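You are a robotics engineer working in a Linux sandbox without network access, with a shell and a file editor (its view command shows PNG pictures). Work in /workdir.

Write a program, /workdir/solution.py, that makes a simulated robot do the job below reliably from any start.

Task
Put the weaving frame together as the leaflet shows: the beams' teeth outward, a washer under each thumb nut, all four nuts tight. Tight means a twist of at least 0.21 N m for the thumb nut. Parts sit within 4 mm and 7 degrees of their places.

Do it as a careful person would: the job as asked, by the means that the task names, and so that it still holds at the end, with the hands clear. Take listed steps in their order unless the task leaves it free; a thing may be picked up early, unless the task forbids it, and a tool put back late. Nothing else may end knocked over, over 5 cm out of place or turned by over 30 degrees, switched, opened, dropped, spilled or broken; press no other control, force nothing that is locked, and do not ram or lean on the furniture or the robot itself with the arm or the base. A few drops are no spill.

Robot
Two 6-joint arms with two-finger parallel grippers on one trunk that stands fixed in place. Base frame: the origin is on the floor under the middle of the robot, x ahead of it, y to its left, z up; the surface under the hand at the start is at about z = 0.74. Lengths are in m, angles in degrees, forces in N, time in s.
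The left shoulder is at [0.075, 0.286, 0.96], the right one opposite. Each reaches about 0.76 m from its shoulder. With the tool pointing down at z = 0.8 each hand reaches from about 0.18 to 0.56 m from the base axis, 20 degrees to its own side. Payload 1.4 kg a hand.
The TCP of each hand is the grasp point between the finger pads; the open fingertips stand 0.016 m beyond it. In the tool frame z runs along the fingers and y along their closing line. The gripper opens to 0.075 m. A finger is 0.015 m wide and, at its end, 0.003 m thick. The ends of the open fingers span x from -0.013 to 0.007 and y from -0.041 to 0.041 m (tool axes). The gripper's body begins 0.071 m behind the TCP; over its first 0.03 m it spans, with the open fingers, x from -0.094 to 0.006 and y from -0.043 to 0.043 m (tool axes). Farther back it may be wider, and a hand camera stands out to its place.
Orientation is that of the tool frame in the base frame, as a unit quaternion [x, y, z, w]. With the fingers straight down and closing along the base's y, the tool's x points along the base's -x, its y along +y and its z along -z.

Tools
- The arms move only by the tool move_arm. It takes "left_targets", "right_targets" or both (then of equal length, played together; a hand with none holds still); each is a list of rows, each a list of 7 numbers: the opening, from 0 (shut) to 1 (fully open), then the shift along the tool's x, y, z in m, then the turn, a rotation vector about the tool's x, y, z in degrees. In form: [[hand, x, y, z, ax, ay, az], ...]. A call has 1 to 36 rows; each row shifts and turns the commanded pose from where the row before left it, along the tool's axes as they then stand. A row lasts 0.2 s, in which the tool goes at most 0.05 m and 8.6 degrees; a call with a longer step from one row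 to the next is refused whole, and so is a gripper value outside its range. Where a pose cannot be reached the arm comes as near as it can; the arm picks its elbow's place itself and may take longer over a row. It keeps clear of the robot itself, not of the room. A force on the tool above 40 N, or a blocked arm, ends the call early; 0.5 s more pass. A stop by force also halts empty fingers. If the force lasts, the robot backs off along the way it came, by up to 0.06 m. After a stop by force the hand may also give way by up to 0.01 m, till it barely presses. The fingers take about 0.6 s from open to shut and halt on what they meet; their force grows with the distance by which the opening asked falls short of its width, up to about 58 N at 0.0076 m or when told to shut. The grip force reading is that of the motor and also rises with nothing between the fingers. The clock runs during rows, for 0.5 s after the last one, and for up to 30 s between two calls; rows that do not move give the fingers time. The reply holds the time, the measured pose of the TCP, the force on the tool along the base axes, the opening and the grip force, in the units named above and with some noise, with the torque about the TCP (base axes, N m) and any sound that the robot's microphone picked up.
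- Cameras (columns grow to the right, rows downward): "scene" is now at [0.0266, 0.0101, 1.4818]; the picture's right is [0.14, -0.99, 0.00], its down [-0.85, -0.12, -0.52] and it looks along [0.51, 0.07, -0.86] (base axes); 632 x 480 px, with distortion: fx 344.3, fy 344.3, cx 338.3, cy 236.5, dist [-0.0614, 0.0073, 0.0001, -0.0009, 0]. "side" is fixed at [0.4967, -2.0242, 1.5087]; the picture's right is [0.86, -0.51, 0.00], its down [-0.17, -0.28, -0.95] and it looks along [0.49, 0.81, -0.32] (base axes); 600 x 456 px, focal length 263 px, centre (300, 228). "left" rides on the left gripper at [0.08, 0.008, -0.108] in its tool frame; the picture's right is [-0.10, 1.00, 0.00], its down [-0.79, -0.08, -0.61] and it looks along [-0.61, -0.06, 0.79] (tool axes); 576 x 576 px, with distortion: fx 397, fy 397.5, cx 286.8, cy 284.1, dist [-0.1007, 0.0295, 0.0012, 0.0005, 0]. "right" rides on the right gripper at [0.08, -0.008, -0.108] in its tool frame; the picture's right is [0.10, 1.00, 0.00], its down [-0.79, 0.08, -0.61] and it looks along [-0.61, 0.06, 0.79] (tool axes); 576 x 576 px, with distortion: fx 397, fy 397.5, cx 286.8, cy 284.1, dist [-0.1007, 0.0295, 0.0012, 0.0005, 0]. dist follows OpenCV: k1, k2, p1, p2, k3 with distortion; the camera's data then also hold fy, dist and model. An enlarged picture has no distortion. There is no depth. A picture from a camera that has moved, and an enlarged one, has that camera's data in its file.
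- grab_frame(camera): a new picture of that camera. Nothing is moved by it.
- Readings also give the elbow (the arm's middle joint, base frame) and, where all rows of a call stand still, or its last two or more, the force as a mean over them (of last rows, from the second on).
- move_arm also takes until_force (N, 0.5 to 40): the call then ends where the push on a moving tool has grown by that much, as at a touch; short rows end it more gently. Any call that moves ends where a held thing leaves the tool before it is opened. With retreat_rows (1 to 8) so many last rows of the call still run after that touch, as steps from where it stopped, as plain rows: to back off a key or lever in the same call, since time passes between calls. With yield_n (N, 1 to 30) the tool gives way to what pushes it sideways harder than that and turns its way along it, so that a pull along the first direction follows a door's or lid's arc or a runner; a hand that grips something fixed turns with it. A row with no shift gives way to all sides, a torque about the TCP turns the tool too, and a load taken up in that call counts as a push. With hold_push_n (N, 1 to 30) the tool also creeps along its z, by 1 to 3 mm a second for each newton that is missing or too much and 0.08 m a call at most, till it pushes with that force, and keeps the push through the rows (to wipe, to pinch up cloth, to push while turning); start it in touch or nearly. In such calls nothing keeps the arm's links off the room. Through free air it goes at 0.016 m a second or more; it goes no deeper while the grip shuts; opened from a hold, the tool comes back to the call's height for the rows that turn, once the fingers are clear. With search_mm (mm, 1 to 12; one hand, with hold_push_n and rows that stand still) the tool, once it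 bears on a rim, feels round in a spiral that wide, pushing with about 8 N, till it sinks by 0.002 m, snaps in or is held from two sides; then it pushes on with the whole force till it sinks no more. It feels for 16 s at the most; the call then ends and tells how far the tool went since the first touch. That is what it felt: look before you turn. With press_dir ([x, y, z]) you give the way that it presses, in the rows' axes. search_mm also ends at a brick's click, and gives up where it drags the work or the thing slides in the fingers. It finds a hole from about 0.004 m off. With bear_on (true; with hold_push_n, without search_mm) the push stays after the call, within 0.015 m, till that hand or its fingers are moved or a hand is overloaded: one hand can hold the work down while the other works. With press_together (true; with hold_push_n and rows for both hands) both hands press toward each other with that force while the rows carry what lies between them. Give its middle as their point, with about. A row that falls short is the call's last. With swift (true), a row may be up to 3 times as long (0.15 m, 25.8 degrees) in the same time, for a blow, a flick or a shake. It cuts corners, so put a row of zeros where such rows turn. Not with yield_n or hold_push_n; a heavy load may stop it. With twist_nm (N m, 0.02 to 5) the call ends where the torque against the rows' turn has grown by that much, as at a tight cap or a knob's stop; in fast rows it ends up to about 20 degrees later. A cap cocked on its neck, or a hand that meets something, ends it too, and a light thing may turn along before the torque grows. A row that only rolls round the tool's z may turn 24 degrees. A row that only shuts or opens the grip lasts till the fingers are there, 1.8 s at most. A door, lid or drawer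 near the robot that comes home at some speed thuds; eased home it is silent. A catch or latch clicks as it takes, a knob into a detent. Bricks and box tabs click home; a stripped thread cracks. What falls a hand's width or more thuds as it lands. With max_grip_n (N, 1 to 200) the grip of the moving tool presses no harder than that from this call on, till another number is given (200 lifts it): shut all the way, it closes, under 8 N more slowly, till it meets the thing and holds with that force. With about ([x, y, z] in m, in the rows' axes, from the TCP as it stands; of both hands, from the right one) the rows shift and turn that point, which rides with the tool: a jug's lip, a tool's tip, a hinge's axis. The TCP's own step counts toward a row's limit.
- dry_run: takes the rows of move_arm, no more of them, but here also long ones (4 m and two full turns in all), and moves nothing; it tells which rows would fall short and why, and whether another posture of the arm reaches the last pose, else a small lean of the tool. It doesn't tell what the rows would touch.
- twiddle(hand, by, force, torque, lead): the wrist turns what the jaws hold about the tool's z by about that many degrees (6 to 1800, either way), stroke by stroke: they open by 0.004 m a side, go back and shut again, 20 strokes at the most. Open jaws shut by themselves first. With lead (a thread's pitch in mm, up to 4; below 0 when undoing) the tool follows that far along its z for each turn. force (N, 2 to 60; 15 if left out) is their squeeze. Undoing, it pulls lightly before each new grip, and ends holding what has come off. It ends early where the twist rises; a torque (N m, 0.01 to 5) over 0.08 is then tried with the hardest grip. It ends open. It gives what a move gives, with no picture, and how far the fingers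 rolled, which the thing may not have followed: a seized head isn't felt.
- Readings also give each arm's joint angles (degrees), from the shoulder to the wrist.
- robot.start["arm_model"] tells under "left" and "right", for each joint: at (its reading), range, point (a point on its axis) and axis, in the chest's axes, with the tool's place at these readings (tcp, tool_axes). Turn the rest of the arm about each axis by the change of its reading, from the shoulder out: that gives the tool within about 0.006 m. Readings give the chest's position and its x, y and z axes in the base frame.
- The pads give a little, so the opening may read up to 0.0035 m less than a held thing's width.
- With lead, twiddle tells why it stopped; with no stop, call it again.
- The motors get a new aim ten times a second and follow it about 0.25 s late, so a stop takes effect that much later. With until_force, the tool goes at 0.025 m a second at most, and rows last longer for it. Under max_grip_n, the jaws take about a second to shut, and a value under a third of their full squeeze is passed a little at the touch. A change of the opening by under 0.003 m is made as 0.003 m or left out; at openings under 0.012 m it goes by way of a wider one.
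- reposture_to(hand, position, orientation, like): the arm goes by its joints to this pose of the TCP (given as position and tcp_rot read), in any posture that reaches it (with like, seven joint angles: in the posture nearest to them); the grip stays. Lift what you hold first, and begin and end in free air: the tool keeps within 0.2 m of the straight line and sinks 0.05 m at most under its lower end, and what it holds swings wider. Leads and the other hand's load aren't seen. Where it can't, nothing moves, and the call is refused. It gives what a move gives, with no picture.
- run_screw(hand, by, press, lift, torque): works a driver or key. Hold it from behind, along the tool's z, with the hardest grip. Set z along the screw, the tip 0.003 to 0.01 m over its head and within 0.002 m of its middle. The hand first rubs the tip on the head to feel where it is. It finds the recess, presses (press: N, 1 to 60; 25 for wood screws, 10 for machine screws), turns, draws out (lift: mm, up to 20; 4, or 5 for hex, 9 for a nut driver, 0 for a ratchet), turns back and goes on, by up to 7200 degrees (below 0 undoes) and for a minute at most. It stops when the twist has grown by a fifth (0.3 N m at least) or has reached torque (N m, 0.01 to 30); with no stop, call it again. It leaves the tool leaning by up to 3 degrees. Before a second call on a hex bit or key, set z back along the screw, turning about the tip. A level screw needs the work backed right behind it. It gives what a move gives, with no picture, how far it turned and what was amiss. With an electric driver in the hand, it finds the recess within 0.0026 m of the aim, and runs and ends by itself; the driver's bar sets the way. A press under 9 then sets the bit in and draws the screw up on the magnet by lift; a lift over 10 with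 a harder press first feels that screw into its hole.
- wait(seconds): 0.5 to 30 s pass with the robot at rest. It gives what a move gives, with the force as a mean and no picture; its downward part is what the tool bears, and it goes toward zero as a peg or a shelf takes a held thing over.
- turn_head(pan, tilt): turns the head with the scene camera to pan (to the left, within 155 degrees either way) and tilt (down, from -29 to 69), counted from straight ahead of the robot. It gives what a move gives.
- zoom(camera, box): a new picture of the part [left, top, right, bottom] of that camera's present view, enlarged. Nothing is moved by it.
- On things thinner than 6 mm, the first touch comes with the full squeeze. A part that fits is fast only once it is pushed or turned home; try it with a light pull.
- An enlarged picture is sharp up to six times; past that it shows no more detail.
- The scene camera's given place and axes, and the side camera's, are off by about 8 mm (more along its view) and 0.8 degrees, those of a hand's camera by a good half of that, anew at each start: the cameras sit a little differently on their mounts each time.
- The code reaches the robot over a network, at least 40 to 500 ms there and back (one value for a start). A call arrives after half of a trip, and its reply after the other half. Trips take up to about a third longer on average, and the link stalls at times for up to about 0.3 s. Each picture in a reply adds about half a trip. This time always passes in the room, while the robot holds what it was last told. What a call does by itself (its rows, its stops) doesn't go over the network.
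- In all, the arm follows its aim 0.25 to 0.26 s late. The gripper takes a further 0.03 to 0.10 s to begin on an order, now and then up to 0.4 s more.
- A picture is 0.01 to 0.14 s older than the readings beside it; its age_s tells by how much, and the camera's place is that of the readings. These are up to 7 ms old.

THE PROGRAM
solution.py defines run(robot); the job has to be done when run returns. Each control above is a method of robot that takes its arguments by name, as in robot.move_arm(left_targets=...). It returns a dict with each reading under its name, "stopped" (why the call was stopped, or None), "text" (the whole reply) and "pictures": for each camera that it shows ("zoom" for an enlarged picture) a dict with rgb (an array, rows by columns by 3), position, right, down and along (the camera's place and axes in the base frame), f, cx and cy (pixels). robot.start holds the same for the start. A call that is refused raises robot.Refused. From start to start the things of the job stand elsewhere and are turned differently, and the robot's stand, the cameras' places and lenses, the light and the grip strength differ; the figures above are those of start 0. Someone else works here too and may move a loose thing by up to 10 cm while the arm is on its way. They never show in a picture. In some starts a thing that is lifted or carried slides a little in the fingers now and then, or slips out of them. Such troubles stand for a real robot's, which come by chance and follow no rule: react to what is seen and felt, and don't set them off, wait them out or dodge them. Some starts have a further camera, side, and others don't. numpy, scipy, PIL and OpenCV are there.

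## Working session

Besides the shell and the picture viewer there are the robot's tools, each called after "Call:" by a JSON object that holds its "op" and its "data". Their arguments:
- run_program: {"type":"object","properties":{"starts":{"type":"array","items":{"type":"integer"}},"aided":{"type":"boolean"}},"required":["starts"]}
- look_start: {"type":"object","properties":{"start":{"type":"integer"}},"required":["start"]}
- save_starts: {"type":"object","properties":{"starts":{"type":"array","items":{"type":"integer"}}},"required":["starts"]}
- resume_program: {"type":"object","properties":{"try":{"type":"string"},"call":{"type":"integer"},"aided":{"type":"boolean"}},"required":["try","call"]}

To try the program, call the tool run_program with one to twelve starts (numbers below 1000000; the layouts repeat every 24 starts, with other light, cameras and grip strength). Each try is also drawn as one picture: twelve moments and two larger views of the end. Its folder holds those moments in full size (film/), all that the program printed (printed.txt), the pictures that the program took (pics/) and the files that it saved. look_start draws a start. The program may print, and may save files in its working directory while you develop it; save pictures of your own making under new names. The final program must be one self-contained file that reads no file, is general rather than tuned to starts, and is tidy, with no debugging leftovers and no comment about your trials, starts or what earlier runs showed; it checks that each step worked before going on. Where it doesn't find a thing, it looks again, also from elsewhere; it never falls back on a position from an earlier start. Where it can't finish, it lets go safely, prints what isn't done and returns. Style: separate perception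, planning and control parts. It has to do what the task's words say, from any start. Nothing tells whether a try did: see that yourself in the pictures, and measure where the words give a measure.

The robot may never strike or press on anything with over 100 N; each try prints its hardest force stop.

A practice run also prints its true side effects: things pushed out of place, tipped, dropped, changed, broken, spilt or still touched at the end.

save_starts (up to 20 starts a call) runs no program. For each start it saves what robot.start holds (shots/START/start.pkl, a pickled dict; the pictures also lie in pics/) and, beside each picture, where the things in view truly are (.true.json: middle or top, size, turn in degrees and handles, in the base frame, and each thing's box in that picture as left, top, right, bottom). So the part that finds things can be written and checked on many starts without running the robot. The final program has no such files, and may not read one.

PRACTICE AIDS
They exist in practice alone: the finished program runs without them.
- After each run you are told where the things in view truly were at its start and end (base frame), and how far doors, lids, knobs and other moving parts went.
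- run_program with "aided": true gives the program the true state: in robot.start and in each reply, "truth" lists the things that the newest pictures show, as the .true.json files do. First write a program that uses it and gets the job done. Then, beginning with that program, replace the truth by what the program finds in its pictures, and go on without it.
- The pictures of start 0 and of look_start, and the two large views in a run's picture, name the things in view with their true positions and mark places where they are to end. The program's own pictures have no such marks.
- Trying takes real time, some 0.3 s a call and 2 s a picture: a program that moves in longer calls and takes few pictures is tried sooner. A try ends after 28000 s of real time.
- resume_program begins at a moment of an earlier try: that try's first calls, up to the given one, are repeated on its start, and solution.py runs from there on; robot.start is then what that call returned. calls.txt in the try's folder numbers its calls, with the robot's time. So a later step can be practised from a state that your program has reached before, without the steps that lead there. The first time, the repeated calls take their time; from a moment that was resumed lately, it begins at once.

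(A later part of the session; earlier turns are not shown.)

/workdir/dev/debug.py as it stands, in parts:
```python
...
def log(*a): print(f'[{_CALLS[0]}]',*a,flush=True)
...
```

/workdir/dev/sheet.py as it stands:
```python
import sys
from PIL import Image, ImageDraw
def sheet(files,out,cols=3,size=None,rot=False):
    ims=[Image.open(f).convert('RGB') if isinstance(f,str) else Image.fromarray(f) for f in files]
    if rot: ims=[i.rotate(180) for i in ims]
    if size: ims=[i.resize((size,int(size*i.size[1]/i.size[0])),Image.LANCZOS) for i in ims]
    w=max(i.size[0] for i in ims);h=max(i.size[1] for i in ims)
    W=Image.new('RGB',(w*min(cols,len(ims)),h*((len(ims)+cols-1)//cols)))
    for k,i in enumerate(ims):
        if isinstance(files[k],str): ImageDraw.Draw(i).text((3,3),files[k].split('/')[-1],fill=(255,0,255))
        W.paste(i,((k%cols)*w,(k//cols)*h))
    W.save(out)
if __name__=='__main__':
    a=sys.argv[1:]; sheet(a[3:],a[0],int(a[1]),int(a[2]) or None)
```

```bash
cd /workdir; cat src/40_kinematics.py src/50_planning.py
```

```text
# ======================================================================================
# The arms' kinematics
# ======================================================================================
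class Linkage:
    """Closed-form kinematics of one arm: a swivel, three pitch joints, a wrist yaw and a roll."""

    def __init__(self, model, chest):
        point = np.array(model["point"], float) + chest
        self.swivel = np.r_[point[0, :2], point[1, 2]]
        self.offset = np.linalg.norm(point[1] - self.swivel)
        upper, fore = point[3] - point[1], point[4] - point[3]
        self.upper, self.fore = np.linalg.norm(upper), np.linalg.norm(fore)
        self.straight = model["at"][3] - angle_between(upper, fore)
        axes = np.array(model["tool_axes"], float).T
        wrist = point[6] + axes[:, 2] * (axes[:, 2] @ (point[5] - point[6]))
        self.link = np.linalg.norm(wrist - point[4])
        self.wrist = axes.T @ (wrist - chest - model["tcp"])
        self.limits = np.array(model["range"], float)[[0, 1, 3, 4, 5, 6]]
        self.limits[0], self.limits[4] = (-140, 140), self.limits[4] - 90

    def solve(self, poses):
        """For tool poses (n, 4, 4): joint angles in degrees, and each joint's point and axis."""
        R = poses[:, :3, :3]
        wrist = poses[:, :3, 3] + R @ self.wrist
        out = wrist - self.swivel
        azimuth = np.arctan2(out[:, 1], out[:, 0])
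        radial = np.c_[np.cos(azimuth), np.sin(azimuth), 0 * azimuth]
        across = np.cross(EZ, radial)
        z = R[:, :, 2]
        pitch = np.arctan2((z * radial).sum(1), -z[:, 2])
        yaw = np.arcsin(np.clip((z * across).sum(1), -1, 1))
        forward = np.hypot(out[:, 0], out[:, 1]) - self.offset - self.link * np.sin(pitch)
        rise = out[:, 2] + self.link * np.cos(pitch)
        cosine = (forward ** 2 + rise ** 2 - self.upper ** 2 - self.fore ** 2) / (2 * self.upper * self.fore)
        bend = np.arccos(np.clip(cosine, -1, 1))
        lean = np.arctan2(forward, rise) - np.arctan2(self.fore * np.sin(bend), self.upper + self.fore * np.cos(bend))
        yaw_axis = radial * np.cos(pitch)[:, None] + EZ * np.sin(pitch)[:, None]
        roll = np.arctan2((R[:, :, 1] * yaw_axis).sum(1), -(R[:, :, 0] * yaw_axis).sum(1))
        angles = np.degrees(np.c_[azimuth, lean, bend, math.pi - pitch - lean - bend, yaw, roll])
        angles[:, 2:4] += self.straight, -self.straight
        shoulder = self.swivel + radial * self.offset
        elbow = shoulder + self.upper * (radial * np.sin(lean)[:, None] + EZ * np.cos(lean)[:, None])
        knuckle = shoulder + radial * forward[:, None] + EZ * rise[:, None]
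        points = np.stack([self.swivel + 0 * shoulder, shoulder, elbow, knuckle, wrist, wrist], 1)
        axes = np.stack([EZ + 0 * across, across, across, across, yaw_axis, z], 1)
        return angles, points, axes

    def angles(self, pose):
        return self.solve(pose[None])[0][0]

    def pose(self, angles):
        """The tool pose at six joint angles."""
        azimuth, lean, bend, wrist, yaw, roll = np.radians(angles + np.array([0, 0, -1, 1, 0, 0]) * self.straight)
        radial = np.array([math.cos(azimuth), math.sin(azimuth), 0])
        across = np.cross(EZ, radial)
        upper, fore, link = (radial * math.sin(a) + EZ * math.cos(a) for a in np.cumsum([lean, bend, wrist]))
        centre = self.swivel + radial * self.offset + upper * self.upper + fore * self.fore + link * self.link
        z = link * math.cos(yaw) + across * math.sin(yaw)
        x = np.cross(across, link)
        R = np.c_[x, np.cross(z, x), z] @ rot(EZ * roll)
        return frame(centre - R @ self.wrist, R)

    def margin(self, poses):
        """How many degrees the joints keep from their limits, and the elbow from being nearly straight."""
        angles = self.solve(np.asarray(poses).reshape(-1, 4, 4))[0]
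        free = np.minimum(angles - self.limits[:, 0], self.limits[:, 1] - angles).min(1)
        return np.minimum(free, (angles[:, 2] - self.straight - 16) / 2)


class Calibration:
    """Learns from the hand camera's fixes how the true tool pose differs from the one that is read.

    The unknowns, in a Kalman filter: joint offsets, sag under gravity, play in the gears, the shoulder's
    and the tool's mounting, and a small local remainder that fades as the hand moves on.
    """
    PLAY = 0.12   # degrees
    MASS_CENTRE = np.array([-0.04, 0, -0.11])
    LOCAL = np.r_[[1.0 * MM] * 3, np.radians([0.2] * 3)]
    JITTER = np.r_[[0.15 * MM] * 3, np.radians([0.04] * 3)]

    def __init__(self, linkage):
        self.linkage = linkage
        self.values = np.r_[np.zeros(6), np.radians([0, 1.2, 2.5, 7, 10, 1.5, self.PLAY]), np.zeros(23)]
        self.spread = np.diag(np.r_[np.radians([2.5] * 6), np.radians([0, 1, 2, 5, 7, 2]),
                                    np.radians([0.04] + [0.06] * 5), [8 * MM] * 3, np.radians([0.5, 0.5, 1]),
                                    [1.5 * MM] * 3, np.radians([0.5] * 3), self.LOCAL] ** 2)
        self.reading, self.slack = None, np.zeros(6)

    def slack_after(self, slack, start, end):
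        """Where the gears stand within their play (-1 to 1) after a move between two readings."""
        return np.clip(slack + (self.linkage.angles(end) - self.linkage.angles(start)) / self.PLAY, -1, 1)

    def basis(self, reading, slack):
        """How each unknown shifts and turns the tool."""
        _, points, axes = (a[0] for a in self.linkage.solve(reading[None]))
        tcp, R = reading[:3, 3], reading[:3, :3]
        joints = np.c_[np.cross(axes, tcp - points), axes].T
        load = (np.cross(apply(reading, self.MASS_CENTRE) - points, -EZ) * axes).sum(1)
        shoulder = np.eye(6)
        shoulder[:3, 3:] = -skew(tcp - points[0])
        return np.c_[joints, joints * load, joints * -slack, shoulder, np.kron(np.eye(2), R), np.eye(6)]

    def follow(self, reading):
        """Takes note of a new reading."""
        if self.reading is not None:
            distance, angle = gap(self.reading, reading)
            if distance < 0.25 * MM and angle < 0.06:
                return
            self.slack = self.slack_after(self.slack, self.reading, reading)
            kept = np.r_[np.ones(30), np.full(6, math.exp(-distance / 0.25 - angle / 50))]
            self.values *= kept
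            self.spread *= np.outer(kept, kept)
            self.spread[30:, 30:] += np.diag((1 - kept[30:] ** 2) * self.LOCAL ** 2 + self.JITTER ** 2)
        self.reading = reading

    def estimate(self):
        """The true tool pose now, and its covariance."""
        F = self.basis(self.reading, self.slack)
        return nudged(self.reading, F @ self.values), F @ self.spread @ F.T

    def learn(self, pose, spread):
        """Takes in the tool pose and covariance that a picture has made of the estimate."""
        F = self.basis(self.reading, self.slack)
        before = F @ self.spread @ F.T
        gain = self.spread @ F.T @ np.linalg.inv(before)
        self.values += gain @ (step_between(self.reading, pose) - F @ self.values)
        self.spread -= gain @ (before - spread) @ gain.T

    def readings_for(self, poses):
        """What has to be read, one after the other, for the tool to be at these true poses."""
        readings, last, slack = [], self.reading, self.slack
        for pose in poses:
            reading = pose
            for _ in range(6):
                now = self.slack_after(slack, last, reading)
                error = self.basis(reading, now) @ self.values
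                reading = nudged(pose, -error)
            readings.append(reading)
            last, slack = reading, now
        return readings
# ======================================================================================
# Planning: grasps, stopovers for regrasping, and paths
# ======================================================================================
SPARE = 5 * MM   # between each open finger and a part


@functools.lru_cache(maxsize=None)
def hand_points(opening_mm):
    """Points all over the hand, in the tool frame: those of the fingers' ends, and the rest."""
    def cover(solid, spacing):
        axes = [np.linspace(a, b, int((b - a) / spacing) + 2) for a, b in zip(solid.corners.min(0), solid.corners.max(0))]
        grid = np.stack(np.meshgrid(*axes), -1).reshape(-1, 3)
        return grid[np.abs(solid.distance(grid) + spacing / 2) <= spacing / 2 + 1e-6]

    solids = gripper_shape(opening_mm).solids
    ends = [(a + (b - a) * share) for solid in solids[:2] for tip, neck in [solid.corners.reshape(2, 4, 3)]
            for side in (0, 1) for across in np.linspace(0, 1, 5) for share in (0, 0.08, 0.17, 0.28, 0.42, 0.6, 0.8)
            for a, b in [[face[side] + (face[side + 2] - face[side]) * across for face in (tip, neck)]]]
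    camera = [(82 + x, y, -113 + z) for x in (-15, 0, 15) for y in (-22, 0, 22) for z in (-15, 0, 15)]
    camera += [(x, 0, -108) for x in range(10, 70, 10)]
    rest = [cover(solid, 0.009) for solid in solids[2:4]] + [cover(solid, 0.018) for solid in solids[4:]]
    return np.array(ends), np.concatenate(rest + [s.corners for s in solids[2:]] + [np.array(camera) * MM])


def placed(poses, points):
    """Points (m, 3) of a frame, for each of its poses (n, 4, 4)."""
    return points @ poses[:, :3, :3].transpose(0, 2, 1) + poses[:, None, :3, 3]


def way_out(tool):
    """The direction in which a hand leaves a grasp: upward, between its fingers."""
    return unit(EZ - tool[:3, 1] * tool[2, 1])


class Move:
    """One carry: an arm takes a part with a grasp, to one of its places or else to a stopover."""

    def __init__(self, cost, arm, part, grasp, spin, place=None, stopover=None):
        self.cost, self.arm, self.part, self.place, self.stopover = cost, arm, part, place, stopover
        self.grasp, self.width = part.kind.spins[spin] @ part.kind.grasps[grasp], part.kind.widths[grasp]


class Planner:
    """Plans for one part, among everything else on the bench."""
    REGRASP = 6.0   # the cost of a stopover

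    def __init__(self, scene, arms, part, ignoring=()):
        self.scene, self.arms, self.part, self.kind = scene, arms, part, part.kind
        self.terrain = scene.terrain([part, *ignoring])
        self.tight, self.roomy, self.wide = (self.terrain.grown(m * MM) for m in (1.5, 4.5, 7.5))

    def costs(self, arm, tools, widths):
        """What each tool pose costs an arm: infinite if it is out of reach or the hand would hit something."""
        lean = np.degrees(np.arccos(np.clip(-tools[:, 2, 2], -1, 1)))
        slant = np.degrees(np.arcsin(np.minimum(np.abs(tools[:, 2, 1]), 1)))
        costs = np.where((lean < 57) & (slant < 36), (lean / 28) ** 2 + (slant / 16) ** 2, np.inf)
        live = np.flatnonzero(np.isfinite(costs))
        above = tools[live]
        above[:, 2, 3] += 0.06
        margin = np.minimum(arm.linkage.margin(tools[live]), arm.linkage.margin(above) + 2)
        costs[live] += np.where(margin > 5, np.maximum(16 - margin, 0) / 5, np.inf)
        for width in np.unique(widths):
            live = np.flatnonzero(np.isfinite(costs) & (widths == width))
            ends, rest = hand_points(round((width + 2 * SPARE) / MM))
            ends = placed(tools[live], np.r_[ends, hand_points(round(width / MM))[0]])
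            fits = self.tight.clearance(ends) > 0.3 * MM
            costs[live] += np.where(fits, 1.5 * (self.roomy.clearance(ends) < 0.3 * MM), np.inf)
            live = live[fits]
            room = self.wide.clearance(placed(tools[live], rest))
            sight = placed(tools[live], np.linspace((0.015, 0, -0.008), arm.mount[:3, 3], 24))
            costs[live] += np.where(room > 3 * MM, np.maximum(1 - room / 0.012, 0), np.inf)
            costs[live] += 2.0 * (self.terrain.clearance(sight) < 0)
        return costs

    def options(self, poses):
        """For the part at each pose: the cost of each grasp for each arm (pose, arm, grasp), and its best spin."""
        kind = self.kind
        tools = np.array(poses)[:, None, None] @ kind.spins[:, None] @ kind.grasps
        widths = np.broadcast_to(kind.widths, tools.shape[:3]).ravel()
        costs = np.stack([self.costs(arm, tools.reshape(-1, 4, 4), widths).reshape(tools.shape[:3])
                          for arm in self.arms], 1)
        return costs.min(2), costs.argmin(2)

    def covered(self):
        """Whether something lies over the part."""
        inner = self.terrain.grown(-Terrain.CELL)
        return any((inner.heights[tuple(cells.T)] > top + 2 * MM).sum() > 3
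                   for cells, _, top in Terrain.columns(self.kind.shape, self.part.pose)
                   if len(cells) and top.max() > self.part.middle[2])

    def stopovers(self, near, count=9):
        """Poses in which the part can lie free on the board, near a point, and a cost for each."""
        flat = (np.abs(self.terrain.heights - BOARD_TOP) < 0.3 * MM).astype(np.uint8)
        free = cv2.distanceTransform((self.terrain.heights < BOARD_TOP + MM).astype(np.uint8), cv2.DIST_L2, 3) * Terrain.CELL
        inland = cv2.distanceTransform(flat, cv2.DIST_L2, 3) * Terrain.CELL
        cells = np.argwhere((inland > 0.02) & (free > 0.026))[::23]
        spots = cells * Terrain.CELL + Terrain.CORNER
        penalty = 2 * np.maximum(1 - np.minimum(free, inland + 0.015)[tuple(cells.T)] / 0.05, 0)
        penalty += 3 * np.linalg.norm(spots - near, axis=1)
        chosen = []
        for i in np.argsort(penalty):
            if len(chosen) < count and all(np.linalg.norm(spots[i] - spots[j]) > 0.05 for j in chosen):
                chosen.append(i)
        poses, costs = [], []
        for rest in self.kind.rests[:3]:
            period = 180 if len(self.kind.spins) > 1 and (rest[2, 2] > 0.5) else 360
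            for yaw in [0] if self.kind in (WASHER, NUT) else range(0, period, 30):
                pose = self.scene.board.pose @ turn(EZ, yaw) @ rest
                pose = shifted(pose, np.r_[(0.4, 0) - apply(pose, self.kind.shape.centre)[:2], 0])
                under = Terrain.underside(self.kind.shape, pose)[::3]
                for i in chosen:
                    shift = np.r_[spots[i] - (0.4, 0), 0]
                    on_board = self.terrain.height(under + shift) > BOARD_TOP - MM
                    if self.wide.height(under + shift).max() < BOARD_TOP + MM and on_board.mean() > 0.9:
                        poses.append(shifted(pose, shift))
                        costs.append(penalty[i] + 1.0 * (rest is not self.kind.rests[0]))
        return poses, np.array(costs)

    def place_free(self, place):
        """Whether no loose part lies in the way of a place."""
        goal = self.scene.place_pose(self.kind, place)
        others = Terrain().with_bodies([p for p in self.scene.loose() if p is not self.part])
        return others.clearance(Terrain.underside(self.kind.shape, goal)) > 0

    def to_place(self, places):
        """The first move of the cheapest way to one of these places, or None."""
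        places = [place for place in places if self.place_free(place)]
        if not places or self.covered():
            return None
        (start,), (spins,) = self.options([self.part.pose])
        goals = self.options([self.scene.place_pose(self.kind, place) for place in places])[0]

        def move(totals, **where):
            index, arm, grasp = np.unravel_index(totals.argmin(), totals.shape)
            where = {name: choices[index] for name, choices in where.items()}
            return Move(totals.min(), self.arms[arm], self.part, grasp, spins[arm, grasp], **where)

        best = move(start + goals, place=places)
        if best.cost > self.REGRASP + 1 and np.isfinite(start).any():
            poses, extra = self.stopovers((self.scene.base.middle[0] - 0.08, 0.0))
            if poses:
                stops = self.options(poses)[0].astype(np.float32)
                onward = (stops + goals.min(0)).min((1, 2)) + extra + self.REGRASP
                second = (stops + onward[:, None, None]).min(0)
                onward = np.minimum(onward, (stops + second).min((1, 2)) + extra + self.REGRASP)
                best = min(best, move(start + stops + onward[:, None, None], stopover=poses), key=lambda m: m.cost)
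        return best if np.isfinite(best.cost) else None

    def aside(self):
        """The cheapest move that takes the part out of the way, or None."""
        if self.covered():
            return None
        poses, extra = self.stopovers(self.part.middle[:2] - (0.1, 0), 14)
        away = [i for i, pose in enumerate(poses) if np.linalg.norm(pose[:2, 3] - self.part.middle[:2]) > 0.05]
        if not away:
            return None
        (start,), (spins,) = self.options([self.part.pose])
        totals = start + self.options([poses[i] for i in away])[0] + extra[away, None, None]
        index, arm, grasp = np.unravel_index(totals.argmin(), totals.shape)
        move = Move(totals.min(), self.arms[arm], self.part, grasp, spins[arm, grasp], stopover=poses[away[index]])
        return move if np.isfinite(move.cost) else None

    def setting_down(self, arm, goals, width):
        """For the part as it sits in a hand: the cheapest of the poses that look like one of the goals, or None."""
        poses = (np.array(goals)[:, None] @ self.kind.spins).reshape(-1, 4, 4)
        tools = poses @ inverse(arm.load.local)
        tools[:, 2, 3] += 1.5 * MM
        costs = self.costs(arm, tools, np.full(len(tools), width))
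        return poses[costs.argmin()] if np.isfinite(costs.min()) else None


def next_move(scene, arms, kind):
    """The next carry toward filling a kind's places, if need be one that clears the way; None if there is none."""
    places, parts = scene.vacant(kind), scene.loose(kind)
    moves = [move for part in parts for move in [Planner(scene, arms, part).to_place(places)] if move]
    if moves:
        return min(moves, key=lambda move: move.cost)
    spots = [part.middle for part in parts] + [scene.place_pose(kind, place)[:3, 3] for place in places]
    distances = {other: min(other.kind.shape.distance(apply(inverse(other.pose), spots))[i] for i in range(len(spots))
                            if i >= len(parts) or parts[i] is not other) for other in scene.loose()}
    for other in sorted(distances, key=distances.get):
        move = Planner(scene, arms, other).aside() if distances[other] < 0.07 else None
        if move:
            return move
    return None


def path(arm, goal, terrain):
    """True tool poses that lead an arm to a goal, as low as the terrain allows; None if there is no way."""
    linkage, start = arm.linkage, arm.pose
    points = np.concatenate(hand_points(round(arm.grip / MM)))
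    if arm.load is not None:
        points = np.r_[points, apply(inverse(start), Terrain.underside(arm.load.kind.shape, arm.load.pose)[::7])]
    terrain = terrain.grown(0.012)
    first, last = linkage.angles(start), linkage.angles(goal)
    drawn_in = [np.r_[angles[0], 10, 100, 68, 0, angles[5]] for angles in (first, (first + last) / 2, last)]
    for vias in ([], drawn_in[1:2], drawn_in[::2]):
        poses = [start]
        for a, b in itertools.pairwise([first, *vias, last]):
            steps = int(np.abs(b - a).max() / 3.5) + 1
            poses += [linkage.pose(a + (b - a) * (i + 1) / steps) for i in range(steps)]
        poses = np.array(poses)
        lift = np.maximum(0.012 - terrain.clearance(placed(poses, points)), 0)
        reach = np.arange(len(poses))
        poses[:, 2, 3] += np.array([lift[np.abs(reach - i) <= 3].max() for i in reach])
        if lift.max() < 0.13 and linkage.margin(poses).min() > min(0, linkage.margin(start)[0] - 1):
            return [poses[0], *poses, poses[-1], goal]
    return None
```

```bash
cd /workdir; cat src/60_control.py src/65_handling.py dev/debug.py dev/main1.py dev/build.sh dev/lib.py dev/t5.py
```

```text
# ======================================================================================
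# Control: the arms
# ======================================================================================
FULL_OPENING = 0.075


class Arm:
    """One arm. Its poses are true ones; the calibration turns them into what the robot is told."""

    def __init__(self, robot, side):
        self.robot, self.side, start = robot, side, robot.start
        self.linkage = Linkage(start["arm_model"][side], np.array(start["chest position"], float))
        self.calibration = Calibration(self.linkage)
        self.grip = FULL_OPENING   # the opening that is asked for
        self.load = self.view = None
        self.note(start)
        self.lens = Picture(start["pictures"][side])
        self.mount = inverse(self.reading) @ self.lens.read_pose

    def note(self, reply):
        position, quaternion = reply[f"{self.side}_position"], reply[f"{self.side}_tcp_rot"]
        self.reading = frame(position, Rotation.from_quat(quaternion).as_matrix())
        self.opening, self.stopped = reply[f"{self.side}_opening"], reply["stopped"]
        self.calibration.follow(self.reading)
        self.bend = np.zeros(6)   # by which a touch is seen to hold the tool off its calibrated pose

    @property
    def pose(self):
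        return nudged(self.calibration.estimate()[0], self.bend)

    @property
    def shape(self):
        return gripper_shape(round(self.opening / MM * 2) / 2)

    def send(self, rows, **options):
        for first in range(0, len(rows), 36):
            self.note(self.robot.move_arm(**{f"{self.side}_targets": rows[first:first + 36]}, **options))
            if self.stopped:
                return

    def follow(self, poses, step=0.03, degrees=7.5, **options):
        """Moves through true poses, in rows no longer than the given step and turn."""
        rows, last = [], self.reading
        for reading in self.calibration.readings_for(poses):
            distance, angle = gap(last, reading)
            count = int(max(distance / step, angle / degrees)) + 1
            for a, b in itertools.pairwise(between(last, reading, i / count) for i in range(count + 1)):
                change = inverse(a) @ b
                turning = np.degrees(rot_vector(change[:3, :3]))
                rows.append([self.grip / FULL_OPENING, *change[:3, 3].tolist(), *turning.tolist()])
            last = reading
        self.send(rows, **options)

    def glide(self, goal, within=None, step=0.012, **options):
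        """Moves straight to a pose; with `within`, it then corrects itself until the readings are that near."""
        self.follow([goal], step, **options)
        for _ in range(0 if within is None or self.stopped else 3):
            distance, angle = gap(self.pose, goal)
            if distance < within and angle < 0.35:
                break
            self.follow([goal])

    def travel(self, goal, terrain):
        poses = path(self, goal, terrain)
        if poses is None:
            raise Setback(f"the {self.side} hand has no free way")
        self.follow(poses)
        if self.stopped or gap(self.pose, goal)[0] > 0.015:
            raise Setback(f"the {self.side} hand did not get there ({self.stopped})")

    def set_grip(self, opening, force=None):
        self.grip = min(opening, FULL_OPENING)
        options = {} if force is None else {"max_grip_n": force}
        self.send([[self.grip / FULL_OPENING, 0, 0, 0, 0, 0, 0]] * (1 if force is None else 2), **options)
# ======================================================================================
# Control: taking, setting down and seating parts
# ======================================================================================
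class Hands:
    """Carries out moves, checking each stage by eye."""
    GRIP = 30   # N

    def __init__(self, scene, arms, eyes):
        self.scene, self.arms, self.eyes = scene, arms, eyes

    def park(self, arm):
        """Swings an arm out to its side, clear of the other arm and of the scene camera's view."""
        side = 1 if arm.side == "left" else -1
        goal = frame((0.12, 0.51 * side, 1.0), turn(EZ, 60 * side)[:3, :3] @ DOWN)
        if gap(arm.pose, goal)[0] > 0.04:
            arm.travel(goal, self.scene.terrain())

    def bring(self, arm, goal):
        """Takes one arm to a pose, with the other one out of its way."""
        for other in self.arms:
            if other is not arm:
                self.park(other)
        arm.travel(goal, self.scene.terrain())

    def calibrate(self, arm):
        """Finds where an arm's camera sits and how the arm errs, from a few views of the board."""
        side = 1 if arm.side == "left" else -1
        views = ((-70, 200, 130, 0, 0), (-60, 110, 110, 25, -30), (-20, 250, 115, 15, 35), (-90, 170, 100, -10, -50),
                 (-30, 160, 105, 30, 0))   # x, y, z (mm, board frame), lean and yaw (degrees)
        for attempt in range(3):
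            shots = []
            for x, y, z, lean, yaw in views:
                spot = apply(self.scene.board.pose, np.array([x - 15 * attempt, y * side, z]) * MM)
                bearing = heading(spot - arm.linkage.swivel)
                lean += 25 * (np.linalg.norm((spot - arm.linkage.swivel)[:2]) > 0.42 and lean < 15)
                axes = turn(EZ, bearing) @ turn(EY, -lean) @ turn(EZ, yaw * side - bearing / 2)
                self.bring(arm, frame(spot, axes[:3, :3] @ DOWN))
                shots.append((arm.reading, Picture(self.eyes.picture(arm.side))))
            mount = finger_mount([picture for _, picture in shots], arm.mount)
            if mount is not None:
                arm.mount = mount
                for reading, picture in shots:
                    arm.calibration.follow(reading)
                    self.eyes.go_over(arm, picture)
                return
        raise Setback(f"the {arm.side} hand's fingertips do not show")

    def carry(self, move):
        if not self.take(move):
            return
        if move.place is None:
            self.set_down(move.arm, [move.stopover], move.width)
        else:
            self.seat(move.arm, move.place, move.width)

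    def take(self, move):
        """Takes up a part; returns False if it turns out to lie so that the move has to be planned anew."""
        arm, part = move.arm, move.part
        planned = part.pose @ move.grasp
        out = way_out(planned)
        top = apply(part.pose, part.kind.shape.corners)[:, 2].max()
        rise = max(top - apply(planned, hand_points(round(move.width / MM))[0])[:, 2].min(), 0) + 4 * MM
        arm.grip = min(move.width + 2 * SPARE, FULL_OPENING)
        self.bring(arm, shifted(planned, out * (rise + 0.025)))
        if self.eyes.look(arm, part) < (LIKELY if part.level else SURE):
            self.eyes.find_again(arm, part)
            part.local = part.kind.nearest(part.pose, planned @ inverse(move.grasp))
        distance, angle = gap(planned, part.pose @ move.grasp)
        if distance > 5 * MM or angle > 6:
            return False
        zoom = 1 if part.kind.shape.radius > 0.05 else 2
        arm.glide(shifted(part.pose @ move.grasp, out * rise), 0.7 * MM)
        if self.eyes.look(arm, part, zoom) < LIKELY:
            raise Setback(f"the {part.kind.name} has gone from under the hand")
        arm.glide(shifted(part.pose @ move.grasp, out * 2 * MM), step=0.008)
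        self.eyes.look(arm, part, zoom)
        arm.glide(part.pose @ move.grasp, 0.5 * MM)
        before = inverse(arm.pose) @ part.pose
        arm.set_grip(0, self.GRIP)
        if not -4.5 * MM < arm.opening - move.width < 2.5 * MM:
            raise Setback(f"the fingers did not close on the {part.kind.name} as they should")
        squared = turned_about(before, np.zeros(3), aligning((before @ move.grasp)[:3, 1], EY))
        part.carrier, part.local = arm, shifted(squared, -EY * (squared @ move.grasp)[1, 3])
        part.spread, part.place, arm.load = spread_of(0.5 if part.level else 2, 1 if part.level else 4), None, part
        arm.glide(shifted(arm.pose, out * (part.kind.entry + 8 * MM)), step=0.008)
        self.check_load(arm, zoom)
        return True

    def check_load(self, arm, zoom=1, pressing=False):
        """Looks at the part in a hand and at what is under it."""
        part = arm.load
        if arm.opening < 0.6 * part.kind.widths.min() or self.eyes.look(arm, part, zoom, pressing) < LIKELY:
            raise Setback(f"the {part.kind.name} is not in the fingers as it was")

    def hover(self, arm, goals, width, height):
        """Brings a held part over the best of some goals; returns the pose that it is to take there."""
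        goal = Planner(self.scene, self.arms, arm.load).setting_down(arm, goals, width)
        if goal is None:
            raise Setback(f"the {arm.load.kind.name} cannot be set down as it is held")
        self.bring(arm, shifted(goal, EZ * height) @ inverse(arm.load.local))
        self.check_load(arm)
        return goal

    def set_down(self, arm, stopovers, width):
        part = arm.load
        goal = self.hover(arm, stopovers, width, 0.02)
        arm.glide(shifted(goal, EZ * 4 * MM) @ inverse(part.local), 0.7 * MM)
        self.check_load(arm, 1 if part.kind.shape.radius > 0.05 else 1.5)
        arm.glide(shifted(goal, -EZ * 0.3 * MM) @ inverse(part.local), step=0.002)
        self.let_go(arm, width)
        part.put(goal)
        part.level, part.spread = True, lying_spread(1.5, 3)
        self.withdraw(arm, part)

    def let_go(self, arm, width):
        part = arm.load
        part.put(part.pose)
        arm.load = None
        arm.set_grip(width + 2 * SPARE)

    def withdraw(self, arm, part):
        """Lifts the open fingers off a part; returns the part's mark as it is seen then."""
        top = apply(part.pose, part.kind.shape.corners)[:, 2].max()
        rise = max(top - apply(arm.pose, hand_points(round(arm.opening / MM))[0])[:, 2].min(), 0) + 0.012
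        arm.glide(shifted(arm.pose, way_out(arm.pose) * rise), step=0.01)
        return self.eyes.look(arm, part, 1 if part.kind.shape.radius > 0.05 else 1.5)

    def seat(self, arm, place, width):
        """Lowers a held part onto its studs or into its socket."""
        scene, part = self.scene, arm.load
        kind = part.kind
        zoom = 1 if kind.shape.radius > 0.05 else 2
        local = inverse(scene.base.pose) @ self.hover(arm, [scene.place_pose(kind, place)], width, kind.entry + 0.02)

        def tool_at(height, aim=(0, 0, 0)):
            return shifted(scene.base.pose @ local, EZ * height + aim) @ inverse(part.local)

        for aim in np.array([(0, 0, 0), (0, 0, 0), (1, 0, 0), (-1, 0, 0), (0, 1, 0), (0, -1, 0), (2, 0, 0), (-2, 0, 0)]) * 1.2 * MM:
            for _ in range(5):
                arm.glide(tool_at(kind.entry + 2.5 * MM, aim), 0.35 * MM, step=0.008)
                self.check_load(arm, zoom)
                sideways, _, angle = offset_from(kind, part.pose, shifted(scene.base.pose @ local, aim))
                if sideways < 0.55 * MM and angle < 1.5:
                    break
            arm.glide(tool_at(kind.entry - 5 * MM, aim), step=0.002)
            self.check_load(arm, zoom, pressing=True)
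            if offset_from(kind, part.pose, scene.base.pose @ local)[1].max() < kind.entry - 2.8 * MM:
                break
        else:
            raise Setback(f"the {kind.name} does not go on")
        arm.glide(tool_at(0), step=0.003)
        self.check_load(arm, zoom, pressing=True)
        self.let_go(arm, width)
        part.put(scene.base.pose @ local, scene.base)
        part.place, part.level, part.spread = place, False, spread_of(1.5, 2)
        mark = self.withdraw(arm, part)
        sideways, heights, angle = offset_from(kind, part.pose, scene.place_pose(kind, place))
        if mark < LIKELY or sideways > 2.5 * MM or np.abs(heights).max() > 2.5 * MM or angle > 5:
            part.put(part.pose)
            part.place = None
            raise Setback(f"the {kind.name} does not sit in its place")


# ---- development only ----
import time as _time, pickle as _pickle, sys as _sys, traceback as _tb
np.set_printoptions(linewidth=200,suppress=True,precision=2)
_N=[0]; _T0=_time.time(); _ROBOT=[None]; _CALLS=[0]
def log(*a): print(f'[{_CALLS[0]}]',*a,flush=True)
_NAMES={'toothed warp beam':'beam','heddle block':'block','grooved heddle bar':'bar','weaving comb':'comb','thick washer':'washer','thumb nut':'nut','frame base':'base','weaving frame board':'board'}
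class Proxy:
    def __init__(s,r): s._r=r; s.start=r.start; s.Refused=r.Refused; s.last=None
    def __getattr__(s,n):
        f=getattr(s._r,n)
        def g(**k):
            r=f(**k); _CALLS[0]+=1; s.last=r
            if r.get('stopped'): log('STOP',n,r['stopped'])
            for l in r.get('text','').split('\n'):
                if any(w in l for w in('sound','heard','thud','click','crack')): log('SOUND',l)
            return r
        return g
_go=Eyes.go_over
def _go2(self,arm,picture,focus=None,pressing=False):
    t=_time.time(); pre=arm.calibration.estimate()[0]; fp=None if focus is None else focus.local
    m=None
    try:
        m=_go(self,arm,picture,focus,pressing); return m
    finally:
        st=step_between(pre,arm.pose); _N[0]+=1; txt=''
        if focus is not None:
            d=step_between(fp,focus.local); txt=f'{focus.kind.name} mark {m if m is None else round(m,2)} d {d[:3]*1000} {np.degrees(d[3:])}'
            if focus.carrier is not None and focus.kind.places:
                pl=min(range(len(focus.kind.places)),key=lambda i:np.linalg.norm(self.scene.place_pose(focus.kind,i)[:3,3]-focus.pose[:3,3]))
                g=focus.kind.nearest(self.scene.place_pose(focus.kind,pl),focus.pose); e=step_between(g,focus.pose)
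                if np.linalg.norm(e[:2])<.01: txt+=f' PLACE {e[:3]*1000} {np.degrees(e[3:])}'
        log(f'look{_N[0]} {arm.side[0]} f{picture.focal[0]:.0f} sup {_LAST[0]:.2f}/{_LAST[1]:.0f} tool {st[:3]*1000} {np.degrees(st[3:]).round(1)}',txt,f'{_time.time()-t:.1f}s')
        C=arm.pose@arm.mount; Ci=inverse(C); sc=self.scene
        bodies=[sc.board,sc.base]+sc.parts; scen=[(b.kind.shape,Ci@b.pose,-1e-4) for b in bodies]+[(arm.shape,inverse(arm.mount),.8e-3)]
        im=picture.rgb.copy()
        for b,(s_,T,_) in zip(bodies,scen):
            if picture.may_show(s_,T):
                for p in Trace(picture,s_,T,scen,5).pixels: cv2.circle(im,tuple(np.round(p*16).astype(int).tolist()),12,(0,255,0) if b is focus else (255,0,255),-1,cv2.LINE_AA,4)
        for p in picture.project(apply(inverse(arm.mount),np.concatenate([s.corners for s in arm.shape.solids[:2]]))): cv2.circle(im,tuple(np.round(p*16).astype(int).tolist()),24,(0,255,255),-1,cv2.LINE_AA,4)
        cv2.imwrite(f'look{_N[0]:03d}.jpg',im[...,::-1])
Eyes.go_over=_go2
_LAST=[0,0]; _run=Fit.run
def _run2(self,s):
    r=_run(self,s)
    if len(self.things)>1: _LAST[:]=self.viewer.support,self.viewer.count
    return r
Fit.run=_run2
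_carry=Hands.carry
def _carry2(self,m):
    T=m.part.pose@m.grasp
    log('MOVE',m.arm.side,m.part.kind.name,'from',m.part.middle*1000,'cost %.1f'%m.cost,'lean %.0f'%angle_between(T[:3,2],-EZ),'w',m.width,'to',m.place if m.stopover is None else (m.stopover[:3,3]*1000,round(heading(m.stopover[:3,0])),round(angle_between(m.stopover[:3,2],EZ))),f't={_time.time()-_T0:.0f}')
    return _carry(self,m)
Hands.carry=_carry2
_survey=Eyes.survey
def _survey2(self):
    t=_time.time(); _survey(self)
    log('SURVEY %.0fs'%(_time.time()-t),'base',self.scene.base.pose[:2,3]*1000,'; '.join(f"{p.kind.name}{'' if p.level else '~'} {np.round(p.middle*1000).astype(int)}" for p in self.scene.loose()))
    h=self.scene.terrain().heights; cv2.imwrite('terrain.png',np.clip((h[::-1,::-1]-.73)*2000,0,255).astype(np.uint8))
Eyes.survey=_survey2
def run(robot):
    robot=Proxy(robot); scene=Scene(); arms=[Arm(robot,s) for s in('left','right')]; eyes=Eyes(robot,scene,arms); hands=Hands(scene,arms,eyes)
    for a in arms: hands.park(a)
    eyes.find_board(); eyes.survey()
    for a in arms: hands.calibrate(a); log(a.side,'mount',a.mount[:3,3]*1000,np.degrees(a.calibration.values[:18]))
    for kind in (BEAM,WASHER):
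        for i in range(12):
            if not scene.vacant(kind): break
            m=next_move(scene,arms,kind)
            if m is None: log('no move'); return
            hands.carry(m)
#!/bin/bash
# build.sh [extra dev files]: joins src/*.py (and dev files) into solution.py
cd /workdir; python3 - "$@" <<'P'
import glob,sys
parts=[open(f).read().strip('\n') for f in sorted(glob.glob('src/*.py'))+sys.argv[1:]]
open('solution.py','w').write('\n\n\n'.join(parts)+'\n')
compile(open('solution.py').read(),'solution.py','exec')
P
import glob,pickle,sys,time,json,os
sys.path.insert(0,'/workdir/dev')
for _f in sorted(glob.glob('/workdir/src/*.py')): exec(compile(open(_f).read(),_f,'exec'))
np.set_printoptions(linewidth=200,suppress=True,precision=2)
from sheet import sheet
NAMES={'toothed warp beam':BEAM,'heddle block':BLOCK,'grooved heddle bar':BAR,'weaving comb':COMB,'thick washer':WASHER,'thumb nut':NUT,'frame base':BASE,'weaving frame board':BOARD}
def true_pose(t):
    k=NAMES[t['name']]; T=frame(t['centre'])@turn(EZ,t['yaw']+90)
    return T@frame(-k.shape.centre)
def draw(pic,C,items,im=None,col=(255,0,255)):
    im=pic.rgb.copy() if im is None else im; Ci=inverse(C); sc=[(s,Ci@T,-1e-4) for s,T in items]
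    for s,T,_ in sc:
        if pic.may_show(s,T):
            for p in Trace(pic,s,T,sc,4).pixels: cv2.circle(im,tuple(np.round(p*16).astype(int).tolist()),10,col,-1,cv2.LINE_AA,4)
    return im
exec(open('/workdir/dev/lib.py').read())
D=pickle.load(open('/workdir/dev/surveys.pkl','rb'))
class R: pass
def setup(s):
    d=D[s]; r=R(); r.start=pickle.load(open('/workdir/shots/0/start.pkl','rb')); arms=[Arm(r,x) for x in('left','right')]; sc=Scene(); sc.board=Body(BOARD,d['B']); e=Eyes(r,sc,arms)
    f=Finder(mosaic(d['tiles']),d['C'],sc.board); e.find_base(f); e.find_parts(f); sc.surroundings=obstacles(Picture(d['full']),d['C'],sc)
    return sc,arms
if __name__=='__main__':
  ims=[]
  for s in D:
    if any(a.isdigit() for a in sys.argv) and str(s) not in sys.argv: continue
    sc,arms=setup(s); h=sc.terrain().heights; ims.append(np.dstack([np.clip((h[::-1,::-1]-.73)*2000,0,255).astype(np.uint8)[130:700]]*3)); out=[]; t0=time.time()
    for k in STEPS:
        for i in range(14):
            if not sc.vacant(k): break
            m=next_move(sc,arms,k)
            if m is None: out.append(f'NO MOVE {k.name} {sc.vacant(k)}'); break
            p=m.part; lean=angle_between((p.pose@m.grasp)[:3,2],-EZ); out.append(f"{p.kind.name[:2]}{m.arm.side[0].upper()}{lean:.0f}>{'s' if m.place is None else m.place}({m.cost:.0f})")
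            if m.place is None: p.put(m.stopover); p.level=True
            else: p.put(sc.place_pose(k,m.place),sc.base); p.place=m.place
    print(s,*out,f'{time.time()-t0:.0f}s')
  sheet(ims,'/workdir/pics/s.png',3,450)
```

Call:
{"op": "run_program", "data": {"starts": [0]}}

```text
start 0: the program crashed; ended at 113 s after 44 calls; force stops 0; side effects: none; picture: runs/010_start0/film.png
truly, at the start (base frame, m): toothed warp beam middle [0.51, 0.27, 0.767], turned -90.0 degrees; heddle block middle [0.571, -0.125, 0.768], turned 12.0 degrees; toothed warp beam middle [0.51, 0.34, 0.767], turned -90.0 degrees; heddle block middle [0.408, -0.283, 0.772], turned -116.0 degrees; grooved heddle bar middle [0.574, 0.486, 0.76], turned 134.0 degrees; weaving comb middle [0.62, -0.29, 0.789], turned -90.0 degrees; thick washer middle [0.544, -0.13, 0.759], turned -89.0 degrees; thick washer middle [0.545, -0.185, 0.759], turned -90.0 degrees; thick washer middle [0.545, -0.24, 0.759], turned -90.0 degrees; thick washer middle [0.545, -0.295, 0.759], turned -90.0 degrees; thumb nut middle [0.382, -0.163, 0.756], turned -147.0 degrees; thumb nut middle [0.368, -0.107, 0.756], turned -162.0 degrees; thumb nut middle [0.495, -0.203, 0.756], turned -163.0 degrees; thumb nut middle [0.38, -0.226, 0.756], turned -12.0 degrees; frame base middle [0.52, 0.07, 0.776], turned -90.0 degrees; weaving frame board middle [0.51, 0.07, 0.754], turned -90.0 degrees
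truly, at the end (base frame, m): toothed warp beam middle [0.51, 0.27, 0.767], turned -90.0 degrees; heddle block middle [0.571, -0.125, 0.768], turned 12.0 degrees; toothed warp beam middle [0.51, 0.34, 0.767], turned -90.0 degrees; heddle block middle [0.408, -0.283, 0.772], turned -116.0 degrees; grooved heddle bar middle [0.574, 0.486, 0.76], turned 134.0 degrees; weaving comb middle [0.62, -0.29, 0.789], turned -90.0 degrees; thick washer middle [0.544, -0.13, 0.759], turned -89.0 degrees; thick washer middle [0.545, -0.185, 0.759], turned -90.0 degrees; thick washer middle [0.545, -0.24, 0.759], turned -90.0 degrees; thick washer middle [0.545, -0.295, 0.759], turned -90.0 degrees; thumb nut middle [0.382, -0.163, 0.756], turned -147.0 degrees; thumb nut middle [0.368, -0.107, 0.756], turned -162.0 degrees; thumb nut middle [0.495, -0.203, 0.756], turned -163.0 degrees; thumb nut middle [0.38, -0.226, 0.756], turned -12.0 degrees; frame base middle [0.52, 0.07, 0.776], turned -90.0 degrees; weaving frame board middle [0.51, 0.07, 0.754], turned -90.0 degrees
[15] SURVEY 20s base [509.76  60.57] beam [504 261 767]; beam [505 331 767]; comb [ 602 -301  789]; bar~ [566 470 761]; block [ 391 -290  772]; block~ [ 557 -135  768]; nut [ 354 -113  756]; nut [ 367 -169  756]; nut [ 479 -212  756]; nut [ 364 -232  756]; washer [ 529 -195  759]; washer [ 527 -305  759]; washer [ 528 -250  759]; washer [ 530 -140  759]
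[25] look1 l f397 sup 0.55/831 tool [-1.77 -8.63  4.99] [-1.  -2.2 -1.5]  1.1s
[25] look2 l f397 sup 0.66/884 tool [ 1.01 -2.59  3.77] [ 0.4 -0.5  0.3]  0.1s
[25] look3 l f397 sup 0.57/942 tool [1.65 1.39 0.92] [-0.6 -0.4 -0.1]  0.1s
[25] look4 l f397 sup 0.59/607 tool [ 0.15 -0.45 -0.98] [ 0.3 -0.2 -0. ]  0.1s
[25] look5 l f397 sup 0.65/1038 tool [0.08 0.42 0.9 ] [-0.1 -0.1 -0.1]  0.1s
[25] left mount [  79.29    8.19 -106.3 ] [-0.68 -0.42 -0.42 -2.02 -0.73  0.63  0.    1.18  1.78  5.01  9.37  1.49  0.12 -0.02  0.02 -0.   -0.   -0.01]
[36] look6 r f397 sup 0.29/948 tool [-10.53  -9.23   4.52] [-0.4  0.2 -3.1]  1.2s
[36] look7 r f397 sup 0.63/978 tool [1.79 1.34 0.26] [-0.2 -0.4  0.2]  0.1s
[36] look8 r f397 sup 0.59/737 tool [ 1.11 -0.69  0.82] [ 0.2 -0.1 -0. ]  0.1s
[36] look9 r f397 sup 0.59/450 tool [ 0.16  0.23 -0.6 ] [ 0.1  0.1 -0.1]  0.1s
[36] look10 r f397 sup 0.64/809 tool [ 0.58 -0.37  0.31] [ 0.1 -0.  -0.1]  0.1s
[36] right mount [  78.76  -10.77 -106.73] [-1.34 -0.55  0.2   0.82  0.18  1.48  0.    1.22  2.06  4.42 10.    1.49  0.11 -0.    0.01 -0.01 -0.01 -0.01]
[36] MOVE left beam from [503.83 260.6  766.99] cost 3.2 lean 35 w 0.0357 to 0 t=110
[39] look11 l f397 sup 0.61/1014 tool [ 0.07 -1.73  0.99] [-0.1 -0.1 -0.3] beam mark 1.01 d [-0.    0.27 -0.02] [ 0.   -0.    0.01] 0.1s
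[44] look12 l f397 sup 0.58/978 tool [-0.14  1.15 -0.22] [-0.   0.   0.2] beam mark 0.43 d [0. 0. 0.] [0. 0. 0.] 0.1s
Traceback (most recent call last):
  File "solution.py", line 1914, in run
    hands.carry(m)
    ~~~~~~~~~~~^^^
  File "solution.py", line 1894, in _carry2
    return _carry(self,m)
  File "solution.py", line 1728, in carry
    if not self.take(move):
           ~~~~~~~~~^^^^^^
  File "solution.py", line 1753, in take
    raise Setback(f"the {part.kind.name} has gone from under the hand")
<run_path>.Setback: the beam has gone from under the hand
```

```bash
cd /workdir; ls runs/010_start0 runs/010_start0/pics | head -80; python3 dev/sheet.py pics/s.png 2 576 runs/010_start0/look011.jpg runs/010_start0/look012.jpg runs/010_start0/look006.jpg runs/010_start0/look010.jpg
```

```text
runs/010_start0:
calls.txt
film
film.png
look001.jpg
look002.jpg
look003.jpg
look004.jpg
look005.jpg
look006.jpg
look007.jpg
look008.jpg
look009.jpg
look010.jpg
look011.jpg
look012.jpg
pics
printed.txt
solution.py
terrain.png

runs/010_start0/pics:
000_left.json
000_left.png
000_right.json
000_right.png
000_scene.json
000_scene.png
000_side.json
000_side.png
007_scene.json
007_scene.png
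009_scene.json
009_scene.png
010_zoom.json
010_zoom.png
011_zoom.json
011_zoom.png
012_zoom.json
012_zoom.png
013_zoom.json
013_zoom.png
014_zoom.json
014_zoom.png
015_zoom.json
015_zoom.png
016_zoom.json
016_zoom.png
017_zoom.json
017_zoom.png
020_left.json
020_left.png
022_left.json
022_left.png
025_left.json
025_left.png
028_left.json
028_left.png
030_left.json
030_left.png
035_right.json
035_right.png
037_right.json
037_right.png
040_right.json
040_right.png
043_right.json
043_right.png
045_right.json
045_right.png
050_left.json
050_left.png
055_left.json
055_left.png
```

View /workdir/pics/s.png

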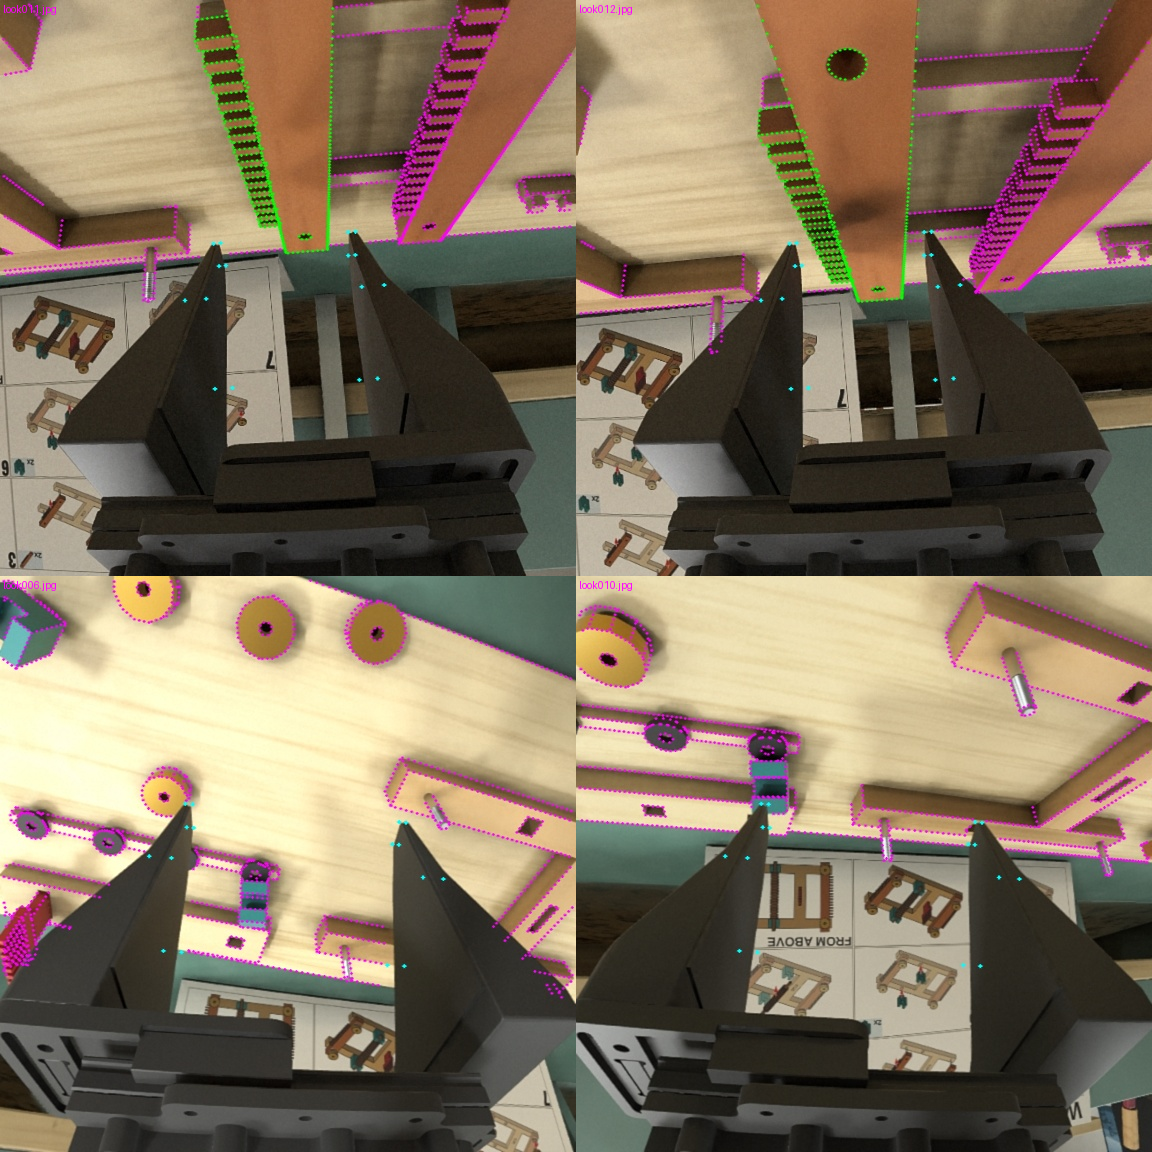

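```bash
cd /workdir; head -30 runs/010_start0/calls.txt | cut -c1-200; tail -5 runs/010_start0/calls.txt | cut -c1-250; df -h /workdir | tail -1; cat > /tmp/a.py <<'E'
exec(open('/workdir/dev/lib.py').read())
for f in sorted(glob.glob('runs/010_start0/pics/0[2-5]*_[lr]*.png')):
    im=cv2.imread(f)[...,::-1].astype(float); m=(im[...,0]>120)&(im[...,1]/im[...,0]>.82)&(im[...,2]/im[...,0]<.85)&(im.max(2)<250)
    m[330:]=0
    print(f[-14:],m.sum(),(im[:330].max(2)>=250).mean().round(2),np.median(im[m],0),np.median(np.log(im[m][:,[0,2]]/im[m][:,1:2]),0), np.median(im[520:560,250:330].reshape(-1,3),0))
E
python3 /tmp/a.py
```

```text
1 8.0 s move_arm
2 8.8 s move_arm
3 15.5 s move_arm
4 16.6 s turn_head
5 16.7 s grab_frame
6 18.1 s turn_head
7 18.2 s grab_frame
8 18.3 s zoom
9 18.5 s zoom
10 18.6 s zoom
11 18.8 s zoom
12 18.9 s zoom
13 19.0 s zoom
14 19.1 s zoom
15 19.3 s zoom
16 39.5 s move_arm
17 39.5 s grab_frame
18 43.5 s move_arm
19 43.5 s grab_frame
20 48.1 s move_arm
21 48.2 s grab_frame
22 54.0 s move_arm
23 54.0 s grab_frame
24 58.8 s move_arm
25 58.8 s grab_frame
26 67.0 s move_arm
27 73.9 s move_arm
28 74.2 s grab_frame
29 77.9 s move_arm
30 78.0 s grab_frame
40 110.2 s move_arm
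41 111.1 s move_arm
42 111.8 s move_arm
43 112.7 s move_arm
44 112.8 s grab_frame
/dev/vda        252G  2.5G   79G   3% /
s/020_left.png 140240 0.0 [214. 192. 150.] [ 0.1  -0.24] [59. 58. 57.]
s/022_left.png 124195 0.0 [213. 189. 147.] [ 0.1  -0.24] [41. 39. 37.]
s/025_left.png 92889 0.0 [191. 172. 135.] [ 0.11 -0.25] [59. 58. 57.]
s/028_left.png 85994 0.0 [218. 194. 154.] [ 0.1  -0.23] [54. 53. 51.]
s/030_left.png 84192 0.0 [217. 191. 149.] [ 0.11 -0.26] [52. 51. 49.]
/035_right.png 77054 0.37 [224. 200. 156.] [ 0.09 -0.25] [78. 79. 77.]
/037_right.png 136640 0.0 [218. 198. 155.] [ 0.09 -0.25] [77. 77. 74.]
/040_right.png 133867 0.01 [232. 216. 171.] [ 0.07 -0.23] [71. 71. 69.]
/043_right.png 108740 0.02 [235. 218. 171.] [ 0.07 -0.23] [67. 67. 64.]
/045_right.png 121893 0.0 [218. 199. 155.] [ 0.09 -0.25] [63. 64. 62.]
s/050_left.png 68205 0.0 [195. 174. 136.] [ 0.11 -0.25] [47. 46. 44.]
s/055_left.png 66973 0.0 [206. 184. 144.] [ 0.11 -0.24] [51. 50. 48.]/tmp/a.py:3: RuntimeWarning: divide by zero encountered in divide
  im=cv2.imread(f)[...,::-1].astype(float); m=(im[...,0]>120)&(im[...,1]/im[...,0]>.82)&(im[...,2]/im[...,0]<.85)&(im.max(2)<250)
/tmp/a.py:3: RuntimeWarning: invalid value encountered in divide
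  im=cv2.imread(f)[...,::-1].astype(float); m=(im[...,0]>120)&(im[...,1]/im[...,0]>.82)&(im[...,2]/im[...,0]<.85)&(im.max(2)<250)
```

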